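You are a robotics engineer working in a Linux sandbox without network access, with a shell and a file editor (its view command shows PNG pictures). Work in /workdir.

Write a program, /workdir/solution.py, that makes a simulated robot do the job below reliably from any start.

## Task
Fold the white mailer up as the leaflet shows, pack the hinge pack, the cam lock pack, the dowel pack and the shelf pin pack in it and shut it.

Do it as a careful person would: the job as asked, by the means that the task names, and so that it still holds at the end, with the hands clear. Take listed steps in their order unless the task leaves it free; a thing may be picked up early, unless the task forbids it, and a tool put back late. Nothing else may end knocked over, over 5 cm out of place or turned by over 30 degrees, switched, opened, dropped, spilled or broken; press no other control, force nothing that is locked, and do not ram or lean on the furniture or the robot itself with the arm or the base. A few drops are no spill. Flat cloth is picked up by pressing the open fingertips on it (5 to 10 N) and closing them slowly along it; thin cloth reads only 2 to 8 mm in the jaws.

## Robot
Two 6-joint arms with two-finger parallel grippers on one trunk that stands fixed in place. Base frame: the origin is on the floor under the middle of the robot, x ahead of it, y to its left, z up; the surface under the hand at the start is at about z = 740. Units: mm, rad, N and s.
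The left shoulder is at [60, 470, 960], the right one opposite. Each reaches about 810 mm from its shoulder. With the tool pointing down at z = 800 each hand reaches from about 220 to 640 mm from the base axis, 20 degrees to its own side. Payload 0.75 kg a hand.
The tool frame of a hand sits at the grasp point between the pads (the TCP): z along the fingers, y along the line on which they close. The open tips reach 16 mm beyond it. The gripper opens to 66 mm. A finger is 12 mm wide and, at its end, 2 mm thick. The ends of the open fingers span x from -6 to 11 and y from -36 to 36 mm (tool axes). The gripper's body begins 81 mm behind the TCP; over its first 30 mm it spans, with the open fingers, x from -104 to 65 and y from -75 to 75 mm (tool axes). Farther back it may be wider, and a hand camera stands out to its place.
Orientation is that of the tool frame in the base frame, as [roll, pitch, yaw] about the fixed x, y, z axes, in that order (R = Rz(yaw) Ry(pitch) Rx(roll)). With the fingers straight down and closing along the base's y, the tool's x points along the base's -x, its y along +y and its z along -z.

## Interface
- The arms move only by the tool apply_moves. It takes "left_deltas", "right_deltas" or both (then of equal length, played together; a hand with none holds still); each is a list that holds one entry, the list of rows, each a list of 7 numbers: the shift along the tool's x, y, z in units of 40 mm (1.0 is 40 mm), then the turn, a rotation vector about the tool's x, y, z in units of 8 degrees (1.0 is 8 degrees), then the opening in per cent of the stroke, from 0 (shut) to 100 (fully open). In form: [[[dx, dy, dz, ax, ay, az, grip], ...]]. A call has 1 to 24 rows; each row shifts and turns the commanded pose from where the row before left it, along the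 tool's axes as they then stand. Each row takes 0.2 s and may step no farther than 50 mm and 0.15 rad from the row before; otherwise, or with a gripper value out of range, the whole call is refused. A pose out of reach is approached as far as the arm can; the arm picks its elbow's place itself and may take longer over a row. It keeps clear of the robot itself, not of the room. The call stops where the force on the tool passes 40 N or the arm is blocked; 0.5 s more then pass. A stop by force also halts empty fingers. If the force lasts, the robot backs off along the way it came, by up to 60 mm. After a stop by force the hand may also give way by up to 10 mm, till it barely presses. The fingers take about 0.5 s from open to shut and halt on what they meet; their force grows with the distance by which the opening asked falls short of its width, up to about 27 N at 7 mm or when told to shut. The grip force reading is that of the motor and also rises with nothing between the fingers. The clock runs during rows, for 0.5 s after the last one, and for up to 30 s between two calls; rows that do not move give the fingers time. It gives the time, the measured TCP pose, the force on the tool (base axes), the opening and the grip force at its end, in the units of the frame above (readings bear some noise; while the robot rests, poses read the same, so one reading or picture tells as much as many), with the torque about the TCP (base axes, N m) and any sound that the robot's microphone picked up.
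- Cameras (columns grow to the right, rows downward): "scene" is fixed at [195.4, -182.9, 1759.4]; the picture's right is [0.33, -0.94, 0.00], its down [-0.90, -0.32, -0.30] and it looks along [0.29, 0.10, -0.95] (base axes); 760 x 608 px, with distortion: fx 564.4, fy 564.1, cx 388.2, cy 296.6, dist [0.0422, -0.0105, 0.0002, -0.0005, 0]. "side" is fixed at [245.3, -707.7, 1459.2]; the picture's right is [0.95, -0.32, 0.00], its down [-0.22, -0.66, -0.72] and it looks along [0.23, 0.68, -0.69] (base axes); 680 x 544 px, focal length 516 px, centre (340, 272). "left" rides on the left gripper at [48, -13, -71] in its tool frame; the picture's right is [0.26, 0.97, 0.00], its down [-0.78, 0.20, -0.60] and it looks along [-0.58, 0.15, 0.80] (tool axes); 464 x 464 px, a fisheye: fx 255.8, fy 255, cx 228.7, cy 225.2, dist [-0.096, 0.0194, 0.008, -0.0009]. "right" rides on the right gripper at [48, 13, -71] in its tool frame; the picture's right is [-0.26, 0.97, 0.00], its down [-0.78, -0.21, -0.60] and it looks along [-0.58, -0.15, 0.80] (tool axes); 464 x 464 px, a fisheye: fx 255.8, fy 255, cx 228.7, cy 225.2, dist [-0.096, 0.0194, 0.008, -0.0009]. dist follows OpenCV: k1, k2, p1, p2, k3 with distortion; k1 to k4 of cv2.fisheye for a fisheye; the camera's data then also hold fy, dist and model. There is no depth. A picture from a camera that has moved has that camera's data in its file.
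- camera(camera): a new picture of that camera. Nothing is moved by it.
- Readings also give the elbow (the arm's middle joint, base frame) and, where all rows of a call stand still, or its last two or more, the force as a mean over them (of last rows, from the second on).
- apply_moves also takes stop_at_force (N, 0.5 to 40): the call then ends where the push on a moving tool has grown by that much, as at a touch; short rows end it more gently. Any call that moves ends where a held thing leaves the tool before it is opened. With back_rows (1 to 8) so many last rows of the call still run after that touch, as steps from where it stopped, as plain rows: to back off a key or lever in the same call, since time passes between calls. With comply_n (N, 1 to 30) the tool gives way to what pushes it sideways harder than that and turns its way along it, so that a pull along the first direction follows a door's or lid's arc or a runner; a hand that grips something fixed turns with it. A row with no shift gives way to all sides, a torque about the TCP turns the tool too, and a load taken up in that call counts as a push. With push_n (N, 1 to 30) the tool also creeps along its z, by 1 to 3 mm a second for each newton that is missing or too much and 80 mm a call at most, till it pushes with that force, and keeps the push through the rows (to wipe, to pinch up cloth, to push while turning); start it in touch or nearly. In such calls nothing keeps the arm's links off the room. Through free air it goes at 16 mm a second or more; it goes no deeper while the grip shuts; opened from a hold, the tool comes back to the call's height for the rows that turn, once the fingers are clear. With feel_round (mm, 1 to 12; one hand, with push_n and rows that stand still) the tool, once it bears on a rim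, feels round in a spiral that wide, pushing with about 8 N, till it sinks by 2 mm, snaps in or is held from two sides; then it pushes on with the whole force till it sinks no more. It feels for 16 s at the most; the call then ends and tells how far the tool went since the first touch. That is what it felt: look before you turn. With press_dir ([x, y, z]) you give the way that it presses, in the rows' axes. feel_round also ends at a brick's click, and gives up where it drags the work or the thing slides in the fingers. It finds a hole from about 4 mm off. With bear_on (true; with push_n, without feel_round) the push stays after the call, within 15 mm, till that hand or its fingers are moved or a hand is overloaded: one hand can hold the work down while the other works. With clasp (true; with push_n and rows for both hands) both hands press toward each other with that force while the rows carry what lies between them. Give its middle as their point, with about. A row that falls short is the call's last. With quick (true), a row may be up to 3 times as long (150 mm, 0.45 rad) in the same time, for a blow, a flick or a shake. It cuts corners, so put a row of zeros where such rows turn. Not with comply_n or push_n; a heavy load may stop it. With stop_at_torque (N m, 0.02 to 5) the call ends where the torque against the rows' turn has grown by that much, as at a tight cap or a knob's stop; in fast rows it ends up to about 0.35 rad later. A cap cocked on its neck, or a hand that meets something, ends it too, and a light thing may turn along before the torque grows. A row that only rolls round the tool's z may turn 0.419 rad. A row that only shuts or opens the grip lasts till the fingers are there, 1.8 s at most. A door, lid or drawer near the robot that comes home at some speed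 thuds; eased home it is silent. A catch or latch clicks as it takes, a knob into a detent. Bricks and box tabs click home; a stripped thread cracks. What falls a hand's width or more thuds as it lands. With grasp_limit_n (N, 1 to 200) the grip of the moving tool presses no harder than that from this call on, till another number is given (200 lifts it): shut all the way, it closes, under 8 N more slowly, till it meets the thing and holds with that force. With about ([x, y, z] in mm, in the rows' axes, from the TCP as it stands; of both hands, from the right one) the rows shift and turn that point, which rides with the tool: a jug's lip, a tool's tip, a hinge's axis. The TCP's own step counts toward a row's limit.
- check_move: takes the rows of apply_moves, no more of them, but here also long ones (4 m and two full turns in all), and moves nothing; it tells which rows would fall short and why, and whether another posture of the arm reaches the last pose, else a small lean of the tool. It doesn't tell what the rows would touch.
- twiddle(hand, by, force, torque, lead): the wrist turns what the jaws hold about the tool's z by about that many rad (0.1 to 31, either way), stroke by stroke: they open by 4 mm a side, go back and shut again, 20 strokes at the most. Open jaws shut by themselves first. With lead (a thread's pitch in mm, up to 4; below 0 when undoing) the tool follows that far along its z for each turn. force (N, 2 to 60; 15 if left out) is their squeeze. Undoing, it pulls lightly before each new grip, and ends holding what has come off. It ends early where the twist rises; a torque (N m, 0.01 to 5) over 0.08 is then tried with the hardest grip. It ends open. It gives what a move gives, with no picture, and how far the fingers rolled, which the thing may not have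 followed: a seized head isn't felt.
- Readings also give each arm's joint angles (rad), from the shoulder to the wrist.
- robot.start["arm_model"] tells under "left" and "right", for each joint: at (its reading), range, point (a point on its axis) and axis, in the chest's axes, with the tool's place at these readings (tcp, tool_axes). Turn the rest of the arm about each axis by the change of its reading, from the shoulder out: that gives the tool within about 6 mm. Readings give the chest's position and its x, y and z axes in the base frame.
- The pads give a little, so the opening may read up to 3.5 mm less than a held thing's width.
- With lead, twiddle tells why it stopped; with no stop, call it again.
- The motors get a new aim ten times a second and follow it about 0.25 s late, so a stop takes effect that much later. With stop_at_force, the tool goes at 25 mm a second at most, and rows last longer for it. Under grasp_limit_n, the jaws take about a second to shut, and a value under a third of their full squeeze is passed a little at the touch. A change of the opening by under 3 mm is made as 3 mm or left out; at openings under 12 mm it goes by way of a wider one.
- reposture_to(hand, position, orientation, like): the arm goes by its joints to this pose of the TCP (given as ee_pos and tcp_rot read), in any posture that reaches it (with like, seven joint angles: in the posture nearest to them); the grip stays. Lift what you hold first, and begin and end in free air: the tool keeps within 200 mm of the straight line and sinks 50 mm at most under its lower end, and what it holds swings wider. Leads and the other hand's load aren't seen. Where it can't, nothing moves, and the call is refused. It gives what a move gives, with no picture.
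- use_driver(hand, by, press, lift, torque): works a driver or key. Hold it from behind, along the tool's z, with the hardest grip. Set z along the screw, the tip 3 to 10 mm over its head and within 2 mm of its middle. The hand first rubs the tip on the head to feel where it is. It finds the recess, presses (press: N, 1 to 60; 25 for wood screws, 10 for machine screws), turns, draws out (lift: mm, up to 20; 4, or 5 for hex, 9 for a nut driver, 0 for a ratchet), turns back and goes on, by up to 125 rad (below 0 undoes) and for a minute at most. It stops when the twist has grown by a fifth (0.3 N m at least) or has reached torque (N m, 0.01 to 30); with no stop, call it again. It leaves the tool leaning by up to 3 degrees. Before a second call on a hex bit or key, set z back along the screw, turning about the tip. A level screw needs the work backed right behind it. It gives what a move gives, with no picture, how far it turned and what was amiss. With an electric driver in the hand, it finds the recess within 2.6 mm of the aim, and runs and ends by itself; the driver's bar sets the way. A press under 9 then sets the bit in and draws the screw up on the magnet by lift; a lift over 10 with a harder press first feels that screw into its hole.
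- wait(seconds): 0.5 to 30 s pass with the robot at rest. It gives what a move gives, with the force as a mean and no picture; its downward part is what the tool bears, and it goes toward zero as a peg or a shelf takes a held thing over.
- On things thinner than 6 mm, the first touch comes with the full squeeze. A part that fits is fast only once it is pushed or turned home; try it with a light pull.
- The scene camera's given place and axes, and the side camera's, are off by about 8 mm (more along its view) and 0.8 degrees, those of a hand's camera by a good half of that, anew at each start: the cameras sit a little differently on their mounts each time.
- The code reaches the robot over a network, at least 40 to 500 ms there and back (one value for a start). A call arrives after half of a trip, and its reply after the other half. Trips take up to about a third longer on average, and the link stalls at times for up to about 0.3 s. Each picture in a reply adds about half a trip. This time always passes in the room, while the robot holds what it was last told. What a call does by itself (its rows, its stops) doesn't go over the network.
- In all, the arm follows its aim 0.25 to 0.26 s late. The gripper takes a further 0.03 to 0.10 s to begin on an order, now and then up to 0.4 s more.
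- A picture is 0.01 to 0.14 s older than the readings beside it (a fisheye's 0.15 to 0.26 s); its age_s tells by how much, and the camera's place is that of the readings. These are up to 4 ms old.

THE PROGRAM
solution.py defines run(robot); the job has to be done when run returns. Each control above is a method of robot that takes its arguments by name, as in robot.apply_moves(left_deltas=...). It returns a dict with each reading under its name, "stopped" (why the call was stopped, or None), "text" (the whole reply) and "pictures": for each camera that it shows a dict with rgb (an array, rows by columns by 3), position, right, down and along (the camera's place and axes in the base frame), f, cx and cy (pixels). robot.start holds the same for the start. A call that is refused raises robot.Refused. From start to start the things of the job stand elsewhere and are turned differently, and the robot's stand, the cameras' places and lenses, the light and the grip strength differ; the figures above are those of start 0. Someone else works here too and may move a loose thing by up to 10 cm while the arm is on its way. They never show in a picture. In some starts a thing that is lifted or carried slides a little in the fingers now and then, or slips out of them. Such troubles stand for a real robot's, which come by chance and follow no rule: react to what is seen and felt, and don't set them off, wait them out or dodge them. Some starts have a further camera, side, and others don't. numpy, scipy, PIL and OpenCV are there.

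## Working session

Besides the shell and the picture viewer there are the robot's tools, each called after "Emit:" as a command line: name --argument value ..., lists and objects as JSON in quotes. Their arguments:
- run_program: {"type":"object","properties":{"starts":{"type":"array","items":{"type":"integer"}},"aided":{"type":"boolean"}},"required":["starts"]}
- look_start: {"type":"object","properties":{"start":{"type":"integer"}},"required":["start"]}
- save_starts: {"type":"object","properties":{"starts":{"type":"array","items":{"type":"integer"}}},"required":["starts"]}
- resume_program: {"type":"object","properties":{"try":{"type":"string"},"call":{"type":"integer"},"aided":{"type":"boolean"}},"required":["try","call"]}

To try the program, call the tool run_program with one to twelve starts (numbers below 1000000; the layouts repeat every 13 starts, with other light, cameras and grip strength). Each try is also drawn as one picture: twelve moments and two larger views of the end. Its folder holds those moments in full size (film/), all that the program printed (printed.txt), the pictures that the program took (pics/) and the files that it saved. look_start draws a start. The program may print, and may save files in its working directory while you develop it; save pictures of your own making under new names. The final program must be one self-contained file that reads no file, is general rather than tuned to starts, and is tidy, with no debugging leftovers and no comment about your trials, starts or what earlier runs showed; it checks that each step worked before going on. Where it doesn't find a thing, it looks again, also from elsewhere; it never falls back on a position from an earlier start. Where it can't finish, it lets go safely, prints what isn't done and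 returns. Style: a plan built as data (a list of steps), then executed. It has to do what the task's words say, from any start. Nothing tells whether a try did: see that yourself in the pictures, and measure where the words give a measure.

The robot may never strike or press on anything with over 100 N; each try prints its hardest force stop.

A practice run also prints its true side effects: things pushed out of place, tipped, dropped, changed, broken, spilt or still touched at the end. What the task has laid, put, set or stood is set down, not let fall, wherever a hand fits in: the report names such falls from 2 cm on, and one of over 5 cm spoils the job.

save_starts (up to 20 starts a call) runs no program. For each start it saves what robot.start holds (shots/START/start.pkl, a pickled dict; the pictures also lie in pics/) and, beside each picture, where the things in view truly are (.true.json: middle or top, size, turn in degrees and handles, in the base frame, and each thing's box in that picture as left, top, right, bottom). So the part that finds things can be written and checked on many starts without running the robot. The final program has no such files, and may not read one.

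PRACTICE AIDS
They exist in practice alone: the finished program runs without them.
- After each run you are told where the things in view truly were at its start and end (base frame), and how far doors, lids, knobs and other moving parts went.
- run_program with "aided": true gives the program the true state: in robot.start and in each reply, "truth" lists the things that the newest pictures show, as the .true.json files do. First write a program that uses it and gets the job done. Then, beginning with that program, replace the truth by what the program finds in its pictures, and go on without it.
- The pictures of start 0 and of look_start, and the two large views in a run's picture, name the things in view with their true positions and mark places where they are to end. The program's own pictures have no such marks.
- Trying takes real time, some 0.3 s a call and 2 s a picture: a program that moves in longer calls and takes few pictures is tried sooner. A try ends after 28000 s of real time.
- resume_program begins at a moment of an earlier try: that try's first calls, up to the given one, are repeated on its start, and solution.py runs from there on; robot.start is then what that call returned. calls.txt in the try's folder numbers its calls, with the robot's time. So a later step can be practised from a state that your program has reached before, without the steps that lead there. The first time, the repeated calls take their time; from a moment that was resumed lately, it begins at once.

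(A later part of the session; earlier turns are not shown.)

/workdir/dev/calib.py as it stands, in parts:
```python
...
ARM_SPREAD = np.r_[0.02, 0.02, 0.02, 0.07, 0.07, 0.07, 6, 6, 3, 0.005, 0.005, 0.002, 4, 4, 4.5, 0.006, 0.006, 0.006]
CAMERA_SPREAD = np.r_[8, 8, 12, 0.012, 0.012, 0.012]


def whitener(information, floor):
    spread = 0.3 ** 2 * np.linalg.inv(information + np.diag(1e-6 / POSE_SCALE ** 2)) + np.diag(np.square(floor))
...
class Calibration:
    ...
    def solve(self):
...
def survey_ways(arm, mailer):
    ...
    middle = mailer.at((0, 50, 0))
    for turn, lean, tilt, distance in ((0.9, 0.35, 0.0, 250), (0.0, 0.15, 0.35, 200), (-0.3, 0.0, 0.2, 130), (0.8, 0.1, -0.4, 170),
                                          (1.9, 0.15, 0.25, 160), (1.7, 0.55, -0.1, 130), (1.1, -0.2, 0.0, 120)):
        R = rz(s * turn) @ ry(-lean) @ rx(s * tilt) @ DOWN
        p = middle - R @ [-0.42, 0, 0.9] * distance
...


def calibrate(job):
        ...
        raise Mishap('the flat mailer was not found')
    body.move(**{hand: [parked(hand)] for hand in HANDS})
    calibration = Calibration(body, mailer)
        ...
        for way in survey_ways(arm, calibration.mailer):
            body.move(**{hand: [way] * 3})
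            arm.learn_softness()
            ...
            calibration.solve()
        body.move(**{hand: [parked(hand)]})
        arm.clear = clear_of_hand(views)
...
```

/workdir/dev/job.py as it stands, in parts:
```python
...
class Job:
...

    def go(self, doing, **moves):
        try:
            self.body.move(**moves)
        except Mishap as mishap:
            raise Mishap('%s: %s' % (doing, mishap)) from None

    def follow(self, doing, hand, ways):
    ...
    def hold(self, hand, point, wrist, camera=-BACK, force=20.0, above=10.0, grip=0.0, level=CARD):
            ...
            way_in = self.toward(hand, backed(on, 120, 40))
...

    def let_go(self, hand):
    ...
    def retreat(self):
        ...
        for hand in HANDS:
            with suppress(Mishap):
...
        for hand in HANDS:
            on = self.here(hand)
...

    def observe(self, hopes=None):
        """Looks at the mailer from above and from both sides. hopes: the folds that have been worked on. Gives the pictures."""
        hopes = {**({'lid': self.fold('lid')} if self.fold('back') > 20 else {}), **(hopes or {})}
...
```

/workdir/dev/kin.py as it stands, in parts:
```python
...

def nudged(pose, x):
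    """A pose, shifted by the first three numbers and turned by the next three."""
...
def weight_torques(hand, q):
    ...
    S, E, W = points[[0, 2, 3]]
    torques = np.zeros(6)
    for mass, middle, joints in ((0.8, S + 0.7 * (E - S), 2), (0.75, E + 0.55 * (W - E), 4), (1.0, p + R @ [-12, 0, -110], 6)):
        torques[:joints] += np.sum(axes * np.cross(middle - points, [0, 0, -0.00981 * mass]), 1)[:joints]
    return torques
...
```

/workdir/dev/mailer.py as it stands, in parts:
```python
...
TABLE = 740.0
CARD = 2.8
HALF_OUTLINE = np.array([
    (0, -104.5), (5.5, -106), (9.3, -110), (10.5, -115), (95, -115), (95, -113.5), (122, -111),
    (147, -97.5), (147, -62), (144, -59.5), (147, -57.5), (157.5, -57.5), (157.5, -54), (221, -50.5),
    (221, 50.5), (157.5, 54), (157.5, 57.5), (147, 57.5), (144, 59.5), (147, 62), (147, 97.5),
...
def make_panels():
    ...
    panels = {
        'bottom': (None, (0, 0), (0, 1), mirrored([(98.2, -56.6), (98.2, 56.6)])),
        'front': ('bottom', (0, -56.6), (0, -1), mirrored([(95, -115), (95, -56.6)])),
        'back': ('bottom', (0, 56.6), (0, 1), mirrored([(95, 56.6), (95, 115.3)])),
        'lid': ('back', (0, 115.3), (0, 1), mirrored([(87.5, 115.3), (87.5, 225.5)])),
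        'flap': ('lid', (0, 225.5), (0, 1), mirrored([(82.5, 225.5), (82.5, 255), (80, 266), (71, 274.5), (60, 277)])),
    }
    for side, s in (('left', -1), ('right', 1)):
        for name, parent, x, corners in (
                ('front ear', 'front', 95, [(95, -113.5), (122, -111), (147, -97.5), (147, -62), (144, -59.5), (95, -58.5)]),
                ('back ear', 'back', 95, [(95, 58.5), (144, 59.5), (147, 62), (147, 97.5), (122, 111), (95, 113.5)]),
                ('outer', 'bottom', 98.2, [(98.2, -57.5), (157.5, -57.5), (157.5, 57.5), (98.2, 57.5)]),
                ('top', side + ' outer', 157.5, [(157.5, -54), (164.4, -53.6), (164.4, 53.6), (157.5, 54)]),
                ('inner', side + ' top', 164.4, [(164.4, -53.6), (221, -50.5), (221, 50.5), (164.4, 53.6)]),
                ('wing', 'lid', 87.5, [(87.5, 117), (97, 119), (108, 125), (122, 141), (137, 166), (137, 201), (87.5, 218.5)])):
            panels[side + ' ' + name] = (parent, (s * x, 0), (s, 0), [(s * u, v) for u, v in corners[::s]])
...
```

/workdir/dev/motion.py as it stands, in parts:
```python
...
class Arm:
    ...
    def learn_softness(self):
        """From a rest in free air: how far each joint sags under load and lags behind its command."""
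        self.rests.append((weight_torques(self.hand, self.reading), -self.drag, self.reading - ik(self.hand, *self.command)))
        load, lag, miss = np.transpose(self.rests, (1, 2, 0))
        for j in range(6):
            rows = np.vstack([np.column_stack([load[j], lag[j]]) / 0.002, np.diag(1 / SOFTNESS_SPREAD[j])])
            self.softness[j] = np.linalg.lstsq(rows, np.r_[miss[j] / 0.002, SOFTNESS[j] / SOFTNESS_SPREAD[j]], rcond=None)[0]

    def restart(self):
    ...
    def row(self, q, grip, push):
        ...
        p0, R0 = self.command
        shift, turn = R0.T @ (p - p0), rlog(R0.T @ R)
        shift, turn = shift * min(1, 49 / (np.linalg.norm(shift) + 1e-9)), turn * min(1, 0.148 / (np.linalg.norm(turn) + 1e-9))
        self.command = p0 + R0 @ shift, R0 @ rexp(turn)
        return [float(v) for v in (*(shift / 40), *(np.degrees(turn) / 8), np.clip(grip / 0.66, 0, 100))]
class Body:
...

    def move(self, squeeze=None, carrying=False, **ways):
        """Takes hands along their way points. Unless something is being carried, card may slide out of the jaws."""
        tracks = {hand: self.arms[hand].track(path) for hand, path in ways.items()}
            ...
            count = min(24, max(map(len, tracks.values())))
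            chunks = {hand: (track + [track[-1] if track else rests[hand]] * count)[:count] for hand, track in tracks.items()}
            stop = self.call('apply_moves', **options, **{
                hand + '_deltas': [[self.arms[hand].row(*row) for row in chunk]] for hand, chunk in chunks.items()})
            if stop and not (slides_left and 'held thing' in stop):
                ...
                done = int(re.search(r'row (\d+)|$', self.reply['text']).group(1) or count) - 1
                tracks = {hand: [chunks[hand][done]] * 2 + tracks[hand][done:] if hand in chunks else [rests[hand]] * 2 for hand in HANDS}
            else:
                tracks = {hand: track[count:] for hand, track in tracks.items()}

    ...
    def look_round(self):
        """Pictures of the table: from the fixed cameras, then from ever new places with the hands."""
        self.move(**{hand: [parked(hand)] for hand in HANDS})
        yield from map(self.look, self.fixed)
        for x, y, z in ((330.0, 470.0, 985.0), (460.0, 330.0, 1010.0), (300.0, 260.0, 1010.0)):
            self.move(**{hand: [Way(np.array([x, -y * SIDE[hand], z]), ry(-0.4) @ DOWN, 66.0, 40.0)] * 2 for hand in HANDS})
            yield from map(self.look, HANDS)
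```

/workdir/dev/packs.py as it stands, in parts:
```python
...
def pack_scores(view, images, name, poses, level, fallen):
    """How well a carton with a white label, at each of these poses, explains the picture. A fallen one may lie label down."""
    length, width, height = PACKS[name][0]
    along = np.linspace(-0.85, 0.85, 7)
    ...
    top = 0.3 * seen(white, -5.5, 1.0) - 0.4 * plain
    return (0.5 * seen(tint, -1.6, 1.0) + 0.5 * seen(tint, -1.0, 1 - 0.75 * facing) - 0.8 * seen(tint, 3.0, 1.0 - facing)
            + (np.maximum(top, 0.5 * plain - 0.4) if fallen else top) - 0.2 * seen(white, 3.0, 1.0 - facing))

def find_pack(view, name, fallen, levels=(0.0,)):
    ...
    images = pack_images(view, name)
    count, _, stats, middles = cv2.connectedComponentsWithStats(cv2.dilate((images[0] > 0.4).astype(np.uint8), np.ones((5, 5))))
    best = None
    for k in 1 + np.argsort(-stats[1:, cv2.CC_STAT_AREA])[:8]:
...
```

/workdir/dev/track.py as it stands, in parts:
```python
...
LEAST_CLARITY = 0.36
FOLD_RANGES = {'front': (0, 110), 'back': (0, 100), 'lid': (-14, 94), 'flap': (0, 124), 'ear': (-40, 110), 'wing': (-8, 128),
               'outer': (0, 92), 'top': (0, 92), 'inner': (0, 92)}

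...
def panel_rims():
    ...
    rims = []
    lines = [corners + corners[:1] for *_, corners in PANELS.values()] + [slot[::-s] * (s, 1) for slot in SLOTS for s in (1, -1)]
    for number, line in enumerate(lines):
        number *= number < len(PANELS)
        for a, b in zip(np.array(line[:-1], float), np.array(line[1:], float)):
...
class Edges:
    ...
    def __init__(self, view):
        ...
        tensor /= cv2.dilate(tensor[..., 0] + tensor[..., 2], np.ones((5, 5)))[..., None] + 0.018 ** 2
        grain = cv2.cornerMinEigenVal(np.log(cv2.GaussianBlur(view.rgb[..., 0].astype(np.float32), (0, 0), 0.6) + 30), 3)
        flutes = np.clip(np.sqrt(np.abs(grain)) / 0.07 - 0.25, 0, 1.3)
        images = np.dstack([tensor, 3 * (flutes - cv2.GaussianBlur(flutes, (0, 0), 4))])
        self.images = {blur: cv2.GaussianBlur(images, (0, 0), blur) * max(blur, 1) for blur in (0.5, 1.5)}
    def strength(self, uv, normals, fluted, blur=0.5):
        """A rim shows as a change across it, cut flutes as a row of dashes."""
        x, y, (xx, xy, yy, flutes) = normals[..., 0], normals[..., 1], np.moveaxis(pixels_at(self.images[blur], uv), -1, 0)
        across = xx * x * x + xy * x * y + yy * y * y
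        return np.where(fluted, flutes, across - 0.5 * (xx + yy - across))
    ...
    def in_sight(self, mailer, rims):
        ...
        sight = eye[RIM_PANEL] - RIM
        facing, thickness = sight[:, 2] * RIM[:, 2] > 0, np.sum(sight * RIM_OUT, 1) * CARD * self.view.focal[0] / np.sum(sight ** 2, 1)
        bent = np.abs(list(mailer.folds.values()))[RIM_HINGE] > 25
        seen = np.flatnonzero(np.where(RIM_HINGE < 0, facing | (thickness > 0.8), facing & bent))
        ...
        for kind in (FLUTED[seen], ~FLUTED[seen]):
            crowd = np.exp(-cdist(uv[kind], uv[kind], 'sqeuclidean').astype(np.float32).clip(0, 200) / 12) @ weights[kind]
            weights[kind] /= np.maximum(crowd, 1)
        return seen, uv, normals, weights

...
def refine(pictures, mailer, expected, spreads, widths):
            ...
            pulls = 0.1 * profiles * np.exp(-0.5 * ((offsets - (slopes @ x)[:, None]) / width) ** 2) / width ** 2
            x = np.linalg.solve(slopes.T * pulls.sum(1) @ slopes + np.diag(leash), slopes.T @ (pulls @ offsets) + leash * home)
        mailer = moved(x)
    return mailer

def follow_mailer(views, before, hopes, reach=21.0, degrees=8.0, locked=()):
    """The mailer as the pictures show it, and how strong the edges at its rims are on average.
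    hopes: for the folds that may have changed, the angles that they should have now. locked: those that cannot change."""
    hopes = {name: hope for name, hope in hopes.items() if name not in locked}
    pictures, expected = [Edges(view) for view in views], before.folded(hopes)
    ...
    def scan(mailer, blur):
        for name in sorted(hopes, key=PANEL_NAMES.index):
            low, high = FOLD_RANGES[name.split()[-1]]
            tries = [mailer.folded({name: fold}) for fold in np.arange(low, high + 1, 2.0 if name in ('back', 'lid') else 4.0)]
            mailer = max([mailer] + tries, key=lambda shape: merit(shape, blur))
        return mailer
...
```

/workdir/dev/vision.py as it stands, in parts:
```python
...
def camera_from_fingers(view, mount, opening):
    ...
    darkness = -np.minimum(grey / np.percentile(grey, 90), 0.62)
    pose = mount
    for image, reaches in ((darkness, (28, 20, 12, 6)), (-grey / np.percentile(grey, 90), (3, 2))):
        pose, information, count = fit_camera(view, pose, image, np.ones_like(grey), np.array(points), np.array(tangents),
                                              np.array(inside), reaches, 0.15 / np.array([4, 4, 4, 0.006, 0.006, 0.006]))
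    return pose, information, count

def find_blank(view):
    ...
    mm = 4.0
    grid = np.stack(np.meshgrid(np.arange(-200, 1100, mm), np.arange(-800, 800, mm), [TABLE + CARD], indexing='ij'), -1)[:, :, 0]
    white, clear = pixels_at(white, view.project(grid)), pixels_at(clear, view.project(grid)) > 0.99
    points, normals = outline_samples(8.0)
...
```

```bash
cd /workdir/dev; cat > ../tmp/ed.py <<'E'
def edit(module, *pairs):
    f='/workdir/dev/%s.py'%module; s=open(f).read()
    for a,b in zip(pairs[::2],pairs[1::2]):
        assert s.count(a)==1,(module,s.count(a),a)
        s=s.replace(a,b)
    open(f,'w').write(s)
E
cat > ../tmp/t1.py <<'E'
exec(open('/workdir/tmp/ed.py').read())
edit('kin',
'''    torques = np.zeros(6)
    for mass, middle, joints in ((0.8, S + 0.7 * (E - S), 2), (0.75, E + 0.55 * (W - E), 4), (1.0, p + R @ [-12, 0, -110], 6)):
''','''    links = (0.8, S + 0.7 * (E - S), 2), (0.75, E + 0.55 * (W - E), 4), (1.0, p + R @ [-12, 0, -110], 6)
    torques = np.zeros(6)
    for mass, middle, joints in links:
''')
edit('mailer',
'''CARD = 2.8
''','''CARD = 2.8
WALL_CREASE, LID_CREASE, FLAP_CREASE = 56.6, 115.3, 225.5
WING_CREASE, EAR_CREASE, INNER_CREASE = 87.5, 95.0, 164.4
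''',
'''        'bottom': (None, (0, 0), (0, 1), mirrored([(98.2, -56.6), (98.2, 56.6)])),
        'front': ('bottom', (0, -56.6), (0, -1), mirrored([(95, -115), (95, -56.6)])),
        'back': ('bottom', (0, 56.6), (0, 1), mirrored([(95, 56.6), (95, 115.3)])),
        'lid': ('back', (0, 115.3), (0, 1), mirrored([(87.5, 115.3), (87.5, 225.5)])),
        'flap': ('lid', (0, 225.5), (0, 1), mirrored([(82.5, 225.5), (82.5, 255), (80, 266), (71, 274.5), (60, 277)])),
''','''        'bottom': (None, (0, 0), (0, 1), mirrored([(98.2, -56.6), (98.2, 56.6)])),
        'front': ('bottom', (0, -WALL_CREASE), (0, -1), mirrored([(95, -115), (95, -56.6)])),
        'back': ('bottom', (0, WALL_CREASE), (0, 1), mirrored([(95, 56.6), (95, 115.3)])),
        'lid': ('back', (0, LID_CREASE), (0, 1), mirrored([(87.5, 115.3), (87.5, 225.5)])),
        'flap': ('lid', (0, FLAP_CREASE), (0, 1),
                 mirrored([(82.5, 225.5), (82.5, 255), (80, 266), (71, 274.5), (60, 277)])),
''',
'''                ('front ear', 'front', 95, [(95, -113.5), (122, -111), (147, -97.5), (147, -62), (144, -59.5), (95, -58.5)]),
                ('back ear', 'back', 95, [(95, 58.5), (144, 59.5), (147, 62), (147, 97.5), (122, 111), (95, 113.5)]),
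''','''                ('front ear', 'front', EAR_CREASE,
                 [(95, -113.5), (122, -111), (147, -97.5), (147, -62), (144, -59.5), (95, -58.5)]),
                ('back ear', 'back', EAR_CREASE,
                 [(95, 58.5), (144, 59.5), (147, 62), (147, 97.5), (122, 111), (95, 113.5)]),
''',
"side + ' top', 164.4, [","side + ' top', INNER_CREASE, [",
'''('wing', 'lid', 87.5, [(87.5, 117),''','''('wing', 'lid', WING_CREASE,
                 [(87.5, 117),''')
edit('vision',
'''    pose = mount
    for image, reaches in ((darkness, (28, 20, 12, 6)), (-grey / np.percentile(grey, 90), (3, 2))):
        pose, information, count = fit_camera(view, pose, image, np.ones_like(grey), np.array(points), np.array(tangents),
                                              np.array(inside), reaches, 0.15 / np.array([4, 4, 4, 0.006, 0.006, 0.006]))
''','''    pose, outline = mount, [np.array(part) for part in (points, tangents, inside)]
    leash = 0.15 / np.array([4, 4, 4, 0.006, 0.006, 0.006])
    for image, reaches in ((darkness, (28, 20, 12, 6)), (-grey / np.percentile(grey, 90), (3, 2))):
        pose, information, count = fit_camera(view, pose, image, np.ones_like(grey), *outline, reaches, leash)
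''',
'''    grid = np.stack(np.meshgrid(np.arange(-200, 1100, mm), np.arange(-800, 800, mm), [TABLE + CARD], indexing='ij'), -1)[:, :, 0]
''','''    axes = np.arange(-200, 1100, mm), np.arange(-800, 800, mm), [TABLE + CARD]
    grid = np.stack(np.meshgrid(*axes, indexing='ij'), -1)[:, :, 0]
''')
edit('track',
"""'flap': (0, 124), 'ear': (-40, 110), 'wing': (-8, 128),
               'outer'""","""'flap': (0, 124), 'ear': (-40, 110),
               'wing': (-8, 128), 'outer'""",
'''    lines = [corners + corners[:1] for *_, corners in PANELS.values()] + [slot[::-s] * (s, 1) for slot in SLOTS for s in (1, -1)]
''','''    lines = [corners + corners[:1] for *_, corners in PANELS.values()]
    lines += [slot[::-s] * (s, 1) for slot in SLOTS for s in (1, -1)]
''',
'''        grain = cv2.cornerMinEigenVal(np.log(cv2.GaussianBlur(view.rgb[..., 0].astype(np.float32), (0, 0), 0.6) + 30), 3)
        flutes = np.clip(np.sqrt(np.abs(grain)) / 0.07 - 0.25, 0, 1.3)
''','''        red = np.log(cv2.GaussianBlur(view.rgb[..., 0].astype(np.float32), (0, 0), 0.6) + 30)
        flutes = np.clip(np.sqrt(np.abs(cv2.cornerMinEigenVal(red, 3))) / 0.07 - 0.25, 0, 1.3)
''',
'''        x, y, (xx, xy, yy, flutes) = normals[..., 0], normals[..., 1], np.moveaxis(pixels_at(self.images[blur], uv), -1, 0)
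''','''        x, y = normals[..., 0], normals[..., 1]
        xx, xy, yy, flutes = np.moveaxis(pixels_at(self.images[blur], uv), -1, 0)
''',
'''        facing, thickness = sight[:, 2] * RIM[:, 2] > 0, np.sum(sight * RIM_OUT, 1) * CARD * self.view.focal[0] / np.sum(sight ** 2, 1)
''','''        facing = sight[:, 2] * RIM[:, 2] > 0
        thickness = np.sum(sight * RIM_OUT, 1) * CARD * self.view.focal[0] / np.sum(sight ** 2, 1)
''',
'''            crowd = np.exp(-cdist(uv[kind], uv[kind], 'sqeuclidean').astype(np.float32).clip(0, 200) / 12) @ weights[kind]
            weights[kind] /= np.maximum(crowd, 1)
''','''            nearness = np.exp(-cdist(uv[kind], uv[kind], 'sqeuclidean').astype(np.float32).clip(0, 200) / 12)
            weights[kind] /= np.maximum(nearness @ weights[kind], 1)
''',
'''            x = np.linalg.solve(slopes.T * pulls.sum(1) @ slopes + np.diag(leash), slopes.T @ (pulls @ offsets) + leash * home)
''','''            x = np.linalg.solve(slopes.T * pulls.sum(1) @ slopes + np.diag(leash),
                                slopes.T @ (pulls @ offsets) + leash * home)
''',
'''    hopes: for the folds that may have changed, the angles that they should have now. locked: those that cannot change."""
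''','''    hopes: the angles that the folds worked on should have now. locked: the folds that cannot change."""
''',
'''            low, high = FOLD_RANGES[name.split()[-1]]
            tries = [mailer.folded({name: fold}) for fold in np.arange(low, high + 1, 2.0 if name in ('back', 'lid') else 4.0)]
''','''            (low, high), step = FOLD_RANGES[name.split()[-1]], 2.0 if name in ('back', 'lid') else 4.0
            tries = [mailer.folded({name: fold}) for fold in np.arange(low, high + 1, step)]
''')
edit('packs',
'''    """How well a carton with a white label, at each of these poses, explains the picture. A fallen one may lie label down."""
''','''    """How well a carton with a white label explains the picture at each pose. A fallen one may lie label down."""
''',
'''    return (0.5 * seen(tint, -1.6, 1.0) + 0.5 * seen(tint, -1.0, 1 - 0.75 * facing) - 0.8 * seen(tint, 3.0, 1.0 - facing)
            + (np''','''    border = 0.5 * seen(tint, -1.6, 1.0) + 0.5 * seen(tint, -1.0, 1 - 0.75 * facing)
    return (border - 0.8 * seen(tint, 3.0, 1.0 - facing)
            + (np''',
'''    count, _, stats, middles = cv2.connectedComponentsWithStats(cv2.dilate((images[0] > 0.4).astype(np.uint8), np.ones((5, 5))))
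''','''    blobs = cv2.dilate((images[0] > 0.4).astype(np.uint8), np.ones((5, 5)))
    *_, stats, middles = cv2.connectedComponentsWithStats(blobs)
''')
edit('motion',
'''        self.rests.append((weight_torques(self.hand, self.reading), -self.drag, self.reading - ik(self.hand, *self.command)))
''','''        commanded = ik(self.hand, *self.command)
        self.rests.append((weight_torques(self.hand, self.reading), -self.drag, self.reading - commanded))
''',
'''            self.softness[j] = np.linalg.lstsq(rows, np.r_[miss[j] / 0.002, SOFTNESS[j] / SOFTNESS_SPREAD[j]], rcond=None)[0]
''','''            wanted = np.r_[miss[j] / 0.002, SOFTNESS[j] / SOFTNESS_SPREAD[j]]
            self.softness[j] = np.linalg.lstsq(rows, wanted, rcond=None)[0]
''',
'''        shift, turn = R0.T @ (p - p0), rlog(R0.T @ R)
        shift, turn = shift * min(1, 49 / (np.linalg.norm(shift) + 1e-9)), turn * min(1, 0.148 / (np.linalg.norm(turn) + 1e-9))
''','''        shift, turn = capped(R0.T @ (p - p0), 49), capped(rlog(R0.T @ R), 0.148)
''',
'''    def move(self, squeeze=None, carrying=False, **ways):
''','''    def move(self, ways, squeeze=None, carrying=False):
''',
'''            chunks = {hand: (track + [track[-1] if track else rests[hand]] * count)[:count] for hand, track in tracks.items()}
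''','''            chunks = {hand: (track + [track[-1] if track else rests[hand]] * count)[:count]
                      for hand, track in tracks.items()}
''',
'''                tracks = {hand: [chunks[hand][done]] * 2 + tracks[hand][done:] if hand in chunks else [rests[hand]] * 2 for hand in HANDS}
''','''                tracks = {hand: [chunks[hand][done]] * 2 + tracks[hand][done:] if hand in chunks else [rests[hand]] * 2
                          for hand in HANDS}
''',
"self.move(**{hand: [parked(hand)] for hand in HANDS})","self.move({hand: [parked(hand)] for hand in HANDS})",
'''            self.move(**{hand: [Way(np.array([x, -y * SIDE[hand], z]), ry(-0.4) @ DOWN, 66.0, 40.0)] * 2 for hand in HANDS})
''','''            self.move({hand: [Way(np.array([x, -y * SIDE[hand], z]), ry(-0.4) @ DOWN, 66.0, 40.0)] * 2
                       for hand in HANDS})
''')
edit('kin','''def nudged(pose, x):''','''def capped(v, length):
    return v * min(1, length / (np.linalg.norm(v) + 1e-9))


def nudged(pose, x):''')
edit('calib',
'''    for turn, lean, tilt, distance in ((0.9, 0.35, 0.0, 250), (0.0, 0.15, 0.35, 200), (-0.3, 0.0, 0.2, 130), (0.8, 0.1, -0.4, 170),
                                          (1.9, 0.15, 0.25, 160), (1.7, 0.55, -0.1, 130), (1.1, -0.2, 0.0, 120)):
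''','''    for turn, lean, tilt, distance in SURVEY:
''',
'''CAMERA_SPREAD = np.r_[8, 8, 12, 0.012, 0.012, 0.012]
''','''CAMERA_SPREAD = np.r_[8, 8, 12, 0.012, 0.012, 0.012]
SURVEY = ((0.9, 0.35, 0.0, 250), (0.0, 0.15, 0.35, 200), (-0.3, 0.0, 0.2, 130), (0.8, 0.1, -0.4, 170),
          (1.9, 0.15, 0.25, 160), (1.7, 0.55, -0.1, 130), (1.1, -0.2, 0.0, 120))
''',
"body.move(**{hand: [parked(hand)] for hand in HANDS})","body.move({hand: [parked(hand)] for hand in HANDS})",
"body.move(**{hand: [way] * 3})","body.move({hand: [way] * 3})",
"body.move(**{hand: [parked(hand)]})","body.move({hand: [parked(hand)]})")
edit('job',
'''    def go(self, doing, **moves):
        try:
            self.body.move(**moves)
        except Mishap as mishap:
            raise Mishap('%s: %s' % (doing, mishap)) from None
''','''    def go_both(self, doing, ways, **options):
        try:
            self.body.move(ways, **options)
        except Mishap as mishap:
            raise Mishap('%s: %s' % (doing, mishap)) from None

    def go(self, doing, hand, ways, **options):
        self.go_both(doing, {hand: ways}, **options)
''',
'''        self.go('hold', hand, way_in + [lifted(on, above), on, on._replace(push=-UP * force / 2), on._replace(push=-UP * force)])
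''','''        bearing = [on._replace(push=-UP * force / 2), on._replace(push=-UP * force)]
        self.go('hold', hand, way_in + [lifted(on, above), on] + bearing)
''',
'''            with suppress(Mishap):
                self.go('let go', hand, [self.here(hand)._replace(grip=min(self.body.opening(hand) + 24, 66.0))] * 3, squeeze=200)
''','''            opened = self.here(hand)._replace(grip=min(self.body.opening(hand) + 24, 66.0))
            with suppress(Mishap):
                self.go('let go', hand, [opened] * 3, squeeze=200)
''',
'''"""Looks at the mailer from above and from both sides. hopes: the folds that have been worked on. Gives the pictures."""''',
'''"""Looks at the mailer from above and from both sides. hopes: the folds worked on. Gives the pictures."""''')
E
python3 ../tmp/t1.py
cat > steps.py <<'E'
# ---------------------------------------------------------------- holding and moving the mailer
def slide_blank(job, goal):
    """Drags the flat blank along the table under the fingers of both hands."""
    start, ways = job.mailer, {}
    count = int(max(np.hypot(goal.x - start.x, goal.y - start.y), 150 * abs(goal.yaw - start.yaw)) / 8) + 1
    poses = np.linspace((start.x, start.y, start.yaw), (goal.x, goal.y, goal.yaw), count + 1)
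    for hand in HANDS:
        R = aimed((0.1, 0.25 * SIDE[hand], -1), (-1, 0, 0))
        points = np.array([Mailer(*pose).at((125 * SIDE[hand], 48, CARD / 2 + 1)) for pose in poses])
        drag = np.gradient(points, axis=0)
        drag *= 1.6 / np.linalg.norm(drag, axis=1, keepdims=True)
        path = [Way(p, R, 0.0, 20.0, pull - 3 * UP) for p, pull in zip(points, drag)]
        ways[hand] = [lifted(path[0], 100, 40), lifted(path[0], 10), lifted(path[0], 0, 5),
                      path[0]._replace(push=-3 * UP), *path, path[-1], path[-1]]
    job.go_both('over the blank', {hand: path[:2] for hand, path in ways.items()})
    job.go_both('slide', {hand: path[2:] for hand, path in ways.items()})
    job.mailer = Mailer(goal.x, goal.y, goal.yaw, start.folds)
    job.go_both('off the blank', {hand: [lifted(path[-1], 0), lifted(path[-1], 10, 10), lifted(path[-1], 100)]
                                  for hand, path in ways.items()})


def front_grip(side, x, grip=0.0, wall=86.0, pivot=WALL_CREASE, tilt=0.0, rise=0.0, pace=10.0, force=0.0):
    """The jaws round the upright front wall, with the mailer tilted up about a line across it."""
    turn, line = rx(-np.radians(tilt)), pivot * BACK
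    point = on_panel('front', {'front': wall}, x, -WALL_CREASE - 36, 0.0)[0] + rise * UP
    way = side.way(line + turn @ (point - line), turn @ leaning(90 - wall, -BACK), -OUT, grip, None, pace)
    return way._replace(push=-force * UP)


def under_flap(side, x):
    """The way to the front wall beneath the overhanging tuck flap."""
    return [side.way((x, y, z), leaning(lean, -BACK), -heading(turn), 32.0, pace=pace)
            for y, z, lean, turn, pace in ((-80, 80, 22, 12, 40), (-62, 76, 24, 12, 12), (-57, 48, 16, 7, 12))]


def pinch_front(job, hand, x, wall=86.0):
    side, locked = job.side(hand), 'right inner' in job.locked
    around = front_grip(side, x, 32.0 if locked else 44.0, wall, pace=12)
    way_in = under_flap(side, x) if locked else [lifted(around, 70, 40)]
    job.go('pinch the front wall', hand, job.toward(hand, way_in[0]) + way_in[1:] + [around]
           + [around._replace(grip=20.0)] * 2 + [around._replace(grip=0.0)] * 3)


def hold_front(job, hand, x=35.0):
    """Pinches the front wall and bears down on it."""
    pinch_front(job, hand, x, 92.0)
    job.go('bear down', hand, [front_grip(job.side(hand), x, wall=92.0, force=force) for force in (7, 14)])


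def off_front(job, hand):
    side, on, locked = job.side(hand), job.here(hand), 'right inner' in job.locked
    off = on._replace(grip=32.0 if locked else 40.0)
    way_out = under_flap(side, side.place_of(on)[0])[::-1] if locked else [lifted(off, 60, 20)]
    way_out += job.away(hand, way_out[-1]) if locked else [job.ready(hand)]
    job.go('off the front wall', hand, [on, on._replace(grip=14.0), off, off] + way_out)


def pin_wall(job, hand):
    """Feels for the top of a side wall, from the outside in, and bears down on it."""
    side = job.side(hand)

    def on_top(x, z, force=0.0, pace=5.0):
        return side.way((x, -15, z), leaning(44, OUT), -BACK, pace=pace, press=-UP, force=force)

    job.go('beside the wall', hand, job.toward(hand, backed(on_top(95, 76), 60, 40)) + [on_top(95, 76, pace=15)])
    for x in (94.5, 91.0):
        job.follow('pin the wall', hand, [on_top(x, 70), on_top(x, 66), on_top(x, 61.5, 4), on_top(x, 61.5, 14)])
        if side.place_of(job.body.arms[hand].tip())[2] > 55:
            return
        job.go('off the wall', hand, [on_top(108, 50), on_top(108, 76)])
    raise Mishap('the top of the side wall was missed')


def lift_front(job, hand, pivot, degrees, x=24.0):
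    """Tilts the mailer up by its pinched front wall, so that a finger gets under its flaps. Gives the way down."""
    side = job.side(hand)
    arc = [front_grip(side, x, pivot=pivot, tilt=tilt, pace=12) for tilt in np.linspace(0, degrees, 4)[1:]]
    job.go('lift the mailer', hand, arc, carrying=True)
    return arc[-2::-1] + [front_grip(side, x, rise=8), front_grip(side, x, pace=3)]


def shift_mailer(job, goal, hand='left'):
    """Draws the mailer along the table by its front wall."""
    pinch_front(job, hand, 24.0)
    job.mailer = Mailer(goal.x, goal.y, goal.yaw, job.mailer.folds)
    job.go('set the mailer down', hand, lift_front(job, hand, WALL_CREASE, 5))
    off_front(job, hand)


def bring_mailer(job, goal):
    """Moves the mailer to where the hands can work on it, unless it lies there."""
    for _ in range(4):
        if job.mailer.lies_at(goal, 17, 7):
            return
        (slide_blank if job.fold('front') < 70 else shift_mailer)(job, goal)
        job.observe()
    raise Mishap('the mailer would not move to its place')


# ---------------------------------------------------------------- folding the tray
def catch_ear(job, hand, hover):
    """Bends a flat front ear up so that it keeps a gap beneath it: one finger presses on the wall beside it,
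    the other closes on its cut edge, hovering just above the table, and the hand tilts about the first."""
    side = job.side(hand)

    def way(degrees, width=66.0, grip=66.0, push=0.0, pace=8.0):
        astride = side.way((85, -79, CARD), leaning(-degrees, OUT), -BACK, width, -OUT, pace, -UP, push)
        return astride._replace(grip=grip)

    for level in np.degrees((hover + np.array([0, 0.8, 1.6]) - CARD) / 66):
        job.go('over the ear', hand, [lifted(way(level), 60, 40), lifted(way(level), 8), way(level, pace=4),
                                      way(level, push=7), way(level, push=14)])
        if job.body.reply[hand + '_torque'] @ np.cross(side.axes @ OUT, UP) <= 0:
            break
        job.go('off the table', hand, [way(level), lifted(way(level), 8)])
    job.go('close on the ear', hand, [way(level, 62, 52, 14)] + [way(level, 59, 52, 14)] * 4, squeeze=6)
    width = job.body.opening(hand)
    job.go('tilt', hand, [way(8, width, 52, 14, 6), way(32, width - 1, 50, 14, 12)])
    job.go('off the ear', hand, [way(32, width, 58, 4), way(32), way(32), lifted(way(16), 25, 20), lifted(way(0), 60)],
           squeeze=200)


def raise_front(job, hand):
    """Slips a finger under an ear and on under the front wall, and lifts that."""
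    ear, other = hand + ' front ear', OTHER[hand]
    for hover in (0.6, 0.0, 1.2):
        if job.fold(ear) < 8:
            catch_ear(job, hand, hover)
            job.observe({ear: 16})
    if job.fold(ear) < 8:
        raise Mishap('an ear could not be lifted off the table')
    side = job.side(hand)

    def sweep(angle, pace, force):
        point, normal = on_panel('front', {'front': angle}, 76, -103.6)
        return side.spatula(point, 35, 10, pace, normal, force)

    job.hold(other, (104, -20), leaning(25, OUT), force=15)
    job.go('under the ear', hand, [side.spatula((x, -101.6, z + job.attempt), 35, 10, pace) for x, z, pace in (
        (175, 50, 35), (158, 9, 15), (150, 5, 6), (130, 4, 6), (76, 4, 7))])
    job.hold(other, (-40, -32), leaning(30, (1, 0.5, 0)), above=25)
    job.go('lift the front wall', hand, [sweep(a, 8, 6) for a in (15, 30, 45, 60, 75, 88, 94, 94)])
    job.go('ease off', hand, [sweep(75, 12, 3), sweep(55, 12, 0), sweep(40, 12, 0), backed(sweep(40, 12, 0), 90, 20),
                              job.ready(hand)])
    job.let_go(other)


def straighten_ear(job, hand):
    """One finger holds the front wall upright while the other bends its ear back."""
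    side = job.side(hand)

    def fork(y, turn, pace=8):
        return side.way((66, y, 39), UP, np.cross(heading(turn), UP), 66.0, -heading(turn), pace)

    job.go('astride the ear', hand, [lifted(fork(-108, 42), 60, 40), fork(-108, 42, 12)])
    job.go('twist', hand, [fork(-85, 36), fork(-68, 16), fork(-67, -4, 12)])
    job.dwell(4)
    job.go('untwist', hand, [fork(-68, 16, 16), fork(-85, 30, 12), fork(-104, 36, 12), lifted(fork(-104, 36), 50)])


def set_front(job, hand):
    """Bends the front wall so far over that it springs back to upright."""
    side, wrist, upto = job.side(hand), leaning(25, OUT), 140 + 3 * job.attempt

    def over(angle, force, pace=8):
        point, normal = on_panel('front', {'front': angle}, 28, -WALL_CREASE - 47)
        return side.way(point, wrist, -OUT, pace=pace, press=normal, force=force)

    job.hold(OTHER[hand], (35, 24), leaning(28, OUT), -OUT, 22)
    if job.fold(hand + ' front ear') > 3 and job.fold('front') < 65:
        straighten_ear(job, hand)
    before = side.way((28, -114, 34), wrist, -OUT, pace=12)
    against = side.way((28, -68, 42), wrist, -OUT, pace=8, press=BACK, force=5)
    job.go('before the front wall', hand, [lifted(before, 50), before])
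    job.go('push it over', hand, [against, over(105, 7), over(120, 7)])
    job.go('push it over', hand, [over(130, 7), over(upto, 7)])
    job.dwell(12)
    job.go('ease off', hand, [over(a, 0, 12) for a in (120, 100, 80)] + [backed(over(80, 0), 60), job.ready(hand)])
    job.let_go(OTHER[hand])


def raise_back(job, hand):
    """Lifts the back wall by the lid and bends it so far over that it springs back to upright."""
    side, other, first = job.side(hand), OTHER[hand], 45

    def sweep(angle, pace, force):
        reach = np.interp(angle, (60, 120), (236, 216))
        point, normal = on_panel('lid', {'back': angle, 'lid': 4.0 * force}, 60, reach)
        return side.spatula(point, np.interp(angle, (5, 60, 100, 140), (33, 15, 15, 30)),
                            np.interp(angle, (10, 80, 140), (12, 25, 10)), pace, normal, force)

    if job.fold('back') < 22:
        pinch_front(job, other, 24.0)
        way_down = lift_front(job, other, 277, 22)
        job.go('under the lid', hand, [side.spatula((x, y, z + job.attempt), 33, 12, pace) for x, y, z, pace in (
            (140, 250, 70, 40), (105, 240, 6, 15), (62, 234, 4, 8))], carrying=True)
        job.go('set the mailer down', other, way_down)
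        off_front(job, other)
        job.hold(other, (0, -15), leaning(14, (1, -0.7, 0)), BACK, 26)
        for part in ((10, 20, 30), (45, 60), (75, 86)):
            job.go('lift the back wall', hand, [sweep(a, 16, 2.2) for a in part])
        job.go('ease off', hand, [sweep(a, 25, 0) for a in (75, 60, 45, 36)])
        job.let_go(other)
    else:
        first = min(job.fold('back') - 12, 45)
        job.go('behind the lid', hand, [backed(sweep(first, 20, 0), 130, 40), sweep(first, 20, 0)])
    job.hold(other, (178, 5), leaning(27, OUT), -OUT, 20, grip=60.0)
    job.go('push it over', hand, [sweep(a, 16, np.interp(a, (45, 90), (0, 2.4)))
                                  for a in (first, 45, 60, 75, 90, 105, 120, 133, 145)])
    job.dwell(12)
    job.go('ease off', hand, [sweep(a, 25, 0) for a in (135, 120, 105, 90, 76)]
           + [backed(sweep(76, 20, 0), 110, 30), job.ready(hand)])
    job.let_go(other)


def turn_ear(job, hand, wall):
    """Pushes an ear so far round that it springs back to square."""
    side, name, now = job.side(hand), 'right %s ear' % wall, job.fold('%s %s ear' % (hand, wall))
    end, turns = {'back': (1, (0, -10, -15, -15, -8, -8)), 'front': (-1, (-8, -8, -4, 0, 3, 3))}[wall]

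    def behind(angle, force, pace=9):
        height, lean, turn, camera = (np.interp(angle, (-24, 10, 45, 75, 100, 132), values) for values in (
            (24, 24, 24, 24, 22, 15), (50, 50, 54, 54, 54, 54), turns, (225, 255, 255, 270, 270, 270)))
        point, normal = on_panel(name, {wall: 85, name: angle}, EAR_CREASE + 40, end * (WALL_CREASE + height))
        return side.way(point, leaning(lean, heading(turn)), heading(camera), pace=pace, press=normal, force=force)

    first = behind(min(now - 12, -26), 0, 20)
    job.go('turn an ear in', hand, job.toward(hand, backed(first, 70, 40)) + [first]
           + [behind(a, 2.4) for a in (0, 25, 50, 75, 100, 116, 132 + 3 * job.attempt)])
    job.dwell(6)
    job.go('ease off', hand, [behind(a, 0, 16) for a in (110, 85, 60)] + [backed(behind(60, 0), 70)])


def turn_ears(job, hand):
    job.hold(OTHER[hand], (25, -8), leaning(13, (1, -0.8, 0)), BACK)
    for wall in ('back', 'front'):
        if job.fold('%s %s ear' % (hand, wall)) < 72:
            turn_ear(job, hand, wall)
    job.go('away', hand, [job.ready(hand)])
    job.let_go(OTHER[hand])


def raise_side(job, hand):
    """Lifts a side flap off the table. The other hand is left holding the front wall upright."""
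    side, other = job.side(hand), OTHER[hand]
    upright = [front_grip(job.side(other), 52.0, wall=91, force=force) for force in (0, 6, 12)]

    def sweep(angle, pace, force):
        point, normal = on_panel('right outer', {'right outer': angle}, 200, -30)
        return side.spatula(point, 33, 0, pace, normal, force)

    pinch_front(job, other, 52.0)
    if job.fold(hand + ' outer') > 36:
        job.go('bear down', other, upright)
        return
    way_down = lift_front(job, other, WALL_CREASE, 10, 52.0)
    job.go('under the side flap', hand, [side.spatula((x, -38, z + job.attempt), 33, 0, pace) for x, z, pace in (
        (260, 70, 40), (240, 8, 15), (200, 7, 8))], carrying=True)
    job.go('set the mailer down', other, way_down + upright)
    job.go('lift the side flap', hand, [sweep(a, 12, 3) for a in (15, 30, 45, 60, 75, 92)])
    job.dwell(4)
    job.go('ease off', hand, [sweep(a, 20, 0) for a in (75, 60, 40)]
           + [backed(sweep(40, 20, 0), 40, 20), job.ready(hand)])


def roll_over(job, hand):
    """The inner finger takes the side flap up and over the ears. If it is half rolled, the outer one stands it up."""
    side = job.side(hand)

    def over(outer, apex, reach, lean, force, grip=50.0, stroke=0.0):
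        top = min(0.75 * apex, 86)
        folds = {'right outer': outer, 'right top': top, 'right inner': apex - top}
        point, normal = on_panel('right inner', folds, INNER_CREASE + reach, -8)
        way = side.way(point, leaning(lean, OUT) - 0.2 * BACK, BACK, grip, -OUT, 6, normal, force)
        return way._replace(push=way.push + side.axes @ Mailer(0, 0, 0, folds).along(OUT, 'right inner') * stroke)

    def against(x, z, lean, grip=46.0, force=0.0):
        return side.way((x, -8, z), leaning(lean, OUT) - 0.2 * BACK, BACK, grip, OUT, 6, -OUT, force)

    if job.fold(hand + ' top') < 25:
        behind = over(26, 0, 40, 12, 0)._replace(pace=20)
        way_in = [lifted(behind, 70), behind]
        way_up = [over(48, 0, 36, 14, 0), over(70, 5, 32, 16, 1.5), over(90, 15, 28, 18, 4), over(90, 40, 24, 18, 6),
                  over(90, 65, 22, 18, 7, stroke=1)]
    else:
        way_in = [lifted(against(156, 43, 12), 70, 40), against(152, 43, 18)]
        way_up = [against(130, 43, 19, 46, 2), against(114, 44, 19, 42, 2), against(101, 49, 18, 32, 2)]
    job.go('behind the side flap', hand, job.toward(hand, way_in[0]) + way_in[1:])
    job.go('roll', hand, way_up[:3])
    job.go('roll', hand, way_up[3:] + [over(90, 90, 24, 16, 7, 46, 3)])


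def stand_back_up(job, hand):
    """Pushes the lid forward till the back wall stands upright, so that the rolled wall can pass it."""
    side = job.side(hand)

    def behind(y, z, pace):
        return side.way((60, y, z), leaning(35, OUT), -BACK, pace=pace)

    job.go('stand the back wall up', hand,
           [behind(110, 250, 30), behind(110, 200, 20), behind(75, 200, 10), behind(30, 200, 6)])
    job.go('off the lid', hand, [behind(90, 200, 10), behind(90, 260, 20), job.ready(hand)])


def latch_side(job, hand):
    """The jaws squeeze the rolled wall shut and stroke it down till its tabs click home."""
    side, clicks = job.side(hand), job.body.clicks

    def astride(z, grip, width, force=0.0, lean=0.0):
        way = side.way((100.5 - width / 2, -8, z), leaning(lean, OUT) - 0.2 * BACK, BACK, grip, pace=5)
        return way._replace(push=-force * UP)

    def squeeze(z):
        return [astride(z, 34, 34), astride(z, 26, 26), astride(z, 0, 20), astride(z, 0, 14)] + [astride(z, 0, 10)] * 4

    def on_top(x, z, force=0.0, pace=5.0):
        return side.way((x, -12, z), leaning(22, -BACK), OUT, pace=pace, press=-UP, force=force)

    job.go('down the inner wall', hand,
           [astride(46, 42, 42, 5, 8), astride(30, 42, 42, 4, 2), astride(18, 42, 42, 2)] + [astride(13, 42, 42)] * 2)
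    job.go('squeeze', hand, squeeze(13))
    if job.body.opening(hand) > 11.5:
        job.go('squeeze', hand, [astride(13, 34, 26)] * 2 + squeeze(7))
    for top in (13, 34):
        if top > 13:
            job.go('up the wall', hand, [astride(top, 22, 16)] + [astride(top, 0, 10)] * 4)
        job.go('stroke', hand, [astride(top, 0, 10)] * 2 + [astride(top - 2, 0, 10, 5), astride(8, 0, 10, 9)]
               + [astride(4, 0, 10, 9)] * 2, squeeze=7)
        felt = side.place_of(job.body.arms[hand].tip())[0] - 3.0
        job.go('open', hand, [astride(6, 22, 16)] * 3, squeeze=200)
        if job.body.clicks > clicks:
            break
    else:
        job.go('off the wall', hand, [astride(7, 66, 60)] * 3 + [backed(astride(7, 66, 60), 100, 10)])
        raise Mishap('the tabs did not click')
    job.go('off the wall', hand, [astride(7, 36, 22)] * 2 + [backed(astride(7, 36, 22), 80, 15)])
    job.go('over the wall', hand, [on_top(felt, 90, pace=20)])
    for x in (felt, felt - 3.5):
        job.follow('press the wall home', hand,
                   [on_top(x, 72, pace=10), on_top(x, 63), on_top(x, 61.5, 10), on_top(x, 61.5, 22)])
        job.go('off the wall', hand, [on_top(x, 62), on_top(x, 72)])
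    job.go('away', hand, [on_top(x, 120, pace=30), job.ready(hand)])


def roll_side(job, hand):
    """Rolls a side flap over the ears into a double wall."""
    other = OTHER[hand]
    raise_side(job, hand)
    roll_over(job, hand)
    off_front(job, other)
    if not job.locked:
        stand_back_up(job, other)
    latch_side(job, hand)
E
cat > lid.py <<'E'
# ---------------------------------------------------------------- shutting the lid
def lean_lid_back(job, hand):
    """A lid that leans forward would jam its wing on the side wall."""
    side = job.side(hand)

    def before(angle, force=0.0, pace=10.0):
        point, normal = on_panel('lid', {**job.mailer.folds, 'lid': angle}, 70, LID_CREASE + 66, 1.0)
        return side.way(point, leaning(70, heading(-32)), -BACK, pace=pace, press=-normal, force=force)

    first = before(job.fold('lid') + 16, pace=20)
    job.go('lean the lid back', hand,
           job.toward(hand, backed(first, 110, 40)) + [first, before(0, 1.5)] + [before(-14, 3)] * 5)
    job.go('off the lid', hand, [before(0), first, backed(first, 110)])
    job.mailer = job.mailer.folded({'lid': 0.0})


def bend_wing(job, hand):
    """Pushes a wing of the lid so far round that it springs back to square."""
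    side = job.side(hand)

    def behind(angle, force, pace=9.0):
        lid = job.fold('lid') + force * np.interp(angle, (0, 40, 100, 160), (2.6, 1.6, 0.0, -2.9))
        folds = {**job.mailer.folds, 'lid': lid, 'right wing': angle}
        reach, height = np.interp(angle, (100, 150), (39, 42)), np.interp(angle, (75, 120), (58, 66))
        point, normal = on_panel('right wing', folds, WING_CREASE + reach, LID_CREASE + height)
        turn = np.interp(angle, (-26, 10, 160), (8, -26, -34))
        return side.way(point, leaning(70, heading(turn)), -BACK, pace=pace, press=normal, force=force)

    first, upto = job.fold(hand + ' wing') - 26, 159 + 4 * job.attempt
    hold_front(job, OTHER[hand])
    if job.fold('lid') > 5 and job.fold(hand + ' wing') < 12:
        lean_lid_back(job, hand)
    job.go('behind the wing', hand, job.toward(hand, backed(behind(first, 0), 70, 40)) + [behind(first, 0, 20)])
    job.go('bend the wing', hand, [behind(a, 3.0) for a in (0, 25, 50, 75, 100, 120, 140, upto) if a > first])
    job.dwell(6)
    job.go('ease off', hand, [behind(a, 0, 14) for a in (140, 115, 90, 70)]
           + [backed(behind(70, 0), 70), job.ready(hand)])
    off_front(job, OTHER[hand])


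def bend_flap(job, hand):
    """Pinches the tuck flap by its corner and turns it over."""
    side, first = job.side(hand), job.fold('flap')

    def pinch(angle, grip=0.0, pace=10.0):
        folds = {**job.mailer.folds, 'flap': angle}
        point, along = on_panel('flap', folds, 54, FLAP_CREASE + 17, 0.0)[0], Mailer(0, 0, 0, folds).along(BACK, 'flap')
        return side.way(point, 0.47 * along + 0.88 * OUT, along, grip, pace=pace)

    hold_front(job, OTHER[hand])
    job.go('pinch the flap', hand,
           job.toward(hand, backed(pinch(first, 40), 100, 30)) + [pinch(first, 40, 15)] * 2 + [pinch(first)] * 3)
    job.go('bend the flap', hand, [pinch(a, pace=20) for a in (20, 40, 60, 80, 94 + 4 * job.attempt) if a > first])
    job.dwell(4)
    job.go('ease off', hand, [pinch(a, pace=30) for a in (75, 52)] + [pinch(52, 24)] * 3)
    job.go('off the flap', hand, [backed(pinch(52, 24), 70, 15)] + job.away(hand, pinch(52)))
    off_front(job, OTHER[hand])


def tuck_lid(job, hand, x=-28.0):
    """The jaws go over the lid's front crease: one finger steers the tuck flap in, the other brings the lid down."""
    side = job.side(hand)

    def jaws(point, finger, lean, grip, push):
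        wrist = leaning(lean, -BACK) + 0.3 * OUT
        way = side.way(point, wrist, np.cross(wrist, leaning(90 + lean, -BACK)), grip, finger, 7.0)
        return way._replace(push=side.axes @ (0.0, *push))

    def on_flap(lid, flap, push=(0.0, 0.0)):
        point = on_panel('flap', {'back': 90, 'lid': lid, 'flap': flap}, x, FLAP_CREASE + 29)[0]
        lean = lid - np.degrees(np.arccos((29 * np.sin(np.radians(flap)) + 2) / 42))
        return jaws(point, -BACK, max(lean, 0), 42.0, push)

    def on_lid(lid, lean, grip, force):
        point, normal = on_panel('lid', {'back': 90, 'lid': lid}, x, FLAP_CREASE - 40)
        return jaws(point, BACK, lean, grip, force * normal[1:])

    pin_wall(job, OTHER[hand])
    first = on_flap(job.fold('lid'), job.fold('flap'))
    over = lifted(first, 22, 30)
    beside = over._replace(p=over.p + side.axes @ (190, -20, 0))
    job.go('over the flap', hand, job.toward(hand, beside) + [over, lifted(first, 6, 10)])
    job.follow('steer the flap in', hand, [on_flap(*pose) for pose in (
        (10, 68), (18, 77, (0, -1)), (27, 86, (0, -2)), (36, 95, (0, -2)), (44, 104, (2, -3)), (50, 112, (3, -3)),
        (55, 117, (3, -3)), (60, 118, (3, -3)), (65, 116, (3, -3)), (69, 112, (2, -3))) if pose[0] > job.fold('lid')])
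    job.follow('bring the lid down', hand,
               [on_lid(70, 20, 54, 5), on_lid(71, 16, 66, 6), on_lid(76, 10, 66, 7), on_lid(80, 6, 66, 8)])
    job.go('off the lid', hand, [lifted(job.here(hand), 6, 4), lifted(job.here(hand), 75, 12), job.ready(hand)])
    job.let_go(OTHER[hand])


def press_lid(job, hand):
    """Presses the lid flush with the walls, then gives it time to show whether it stays there."""
    side, lid = job.side(hand), job.fold('lid')

    def on_lid(angle, force):
        point = on_panel('lid', {'back': 90, 'lid': angle}, 20, FLAP_CREASE - 16)[0]
        return side.way(point, leaning(12, OUT), -BACK, pace=6, press=-UP, force=force)

    job.go('over the lid', hand, job.toward(hand, lifted(on_lid(lid, 0), 40)) + [lifted(on_lid(lid, 0), 6, 12)])
    job.follow('press the lid home', hand,
               [on_lid(angle, force + job.attempt) for angle, force in ((82, 2), (87, 3), (90, 4), (90.5, 4))])
    job.dwell(8)
    job.go('off the lid', hand, [lifted(job.here(hand), 4, 4), lifted(job.here(hand), 60, 20), job.ready(hand)])
    job.dwell(10)
E
for f in carry plan job; do awk -v f=$f 'length>120 {print f":"NR": "$0}' $f.py; done; grep -n -A1 "job.go" carry.py | grep -E "^[0-9]+-  +\+"
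```

```text
carry:13:     return np.array([(u * length / 2, v * width / 2, 0) for u in (-1, 0, 1) for v in (-1, 1)]) @ rz(pack.yaw).T + (pack.x, pack.y, 0)
carry:73:     """Looks at a pack from just above, grips and lifts it. Gives the hand, and the pack's place and the lean of that grip."""
carry:206:     job.go('out of the tray', hand, [in_tray_way(job, hand, spot.x, y, z, pace) for y, z, pace in ((-6, 68, 10), (-13, 90, 20))]
carry:221:         job.go('grip', hand, job.toward(hand, above) + [lifted(around, 30, 10), around, around] + [around._replace(grip=0.0)] * 4)
carry:239:         (330 * s, -22, 54, 25), (230 * s, -13, 54, 25), (200 * s, -13, 90, 20), (spot.x, -13, 90, 30), (spot.x, -6, 68, 12))])
carry:246:         beside, above = (in_tray_way(job, hand, x, -25, 100, 25)._replace(grip=50.0) for x in (200 * SIDE[hand], spot.x))
plan:55:     if best and (name in job.placed and on_spot(best) or job.attempt > 1 and best.score > CLEARLY_SEEN and clear_of_walls(best)):
plan:71:     Step('raise the front wall', ASKEW, (raise_front, 'left'), (folded, {'front': (48, 30), 'left front ear': (18, None)})),
plan:72:     Step('set the front wall upright', ASKEW, (set_front, 'left'), (folded, {'front': (84, 76), 'left front ear': (-18, None)})),
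plan:75:         hand + ' front ear': (80, 62), hand + ' back ear': (80, 62), 'front': (80, None), 'back': (78, None)})) for hand in HANDS],
207-                                 + job.away(hand, goal))
```

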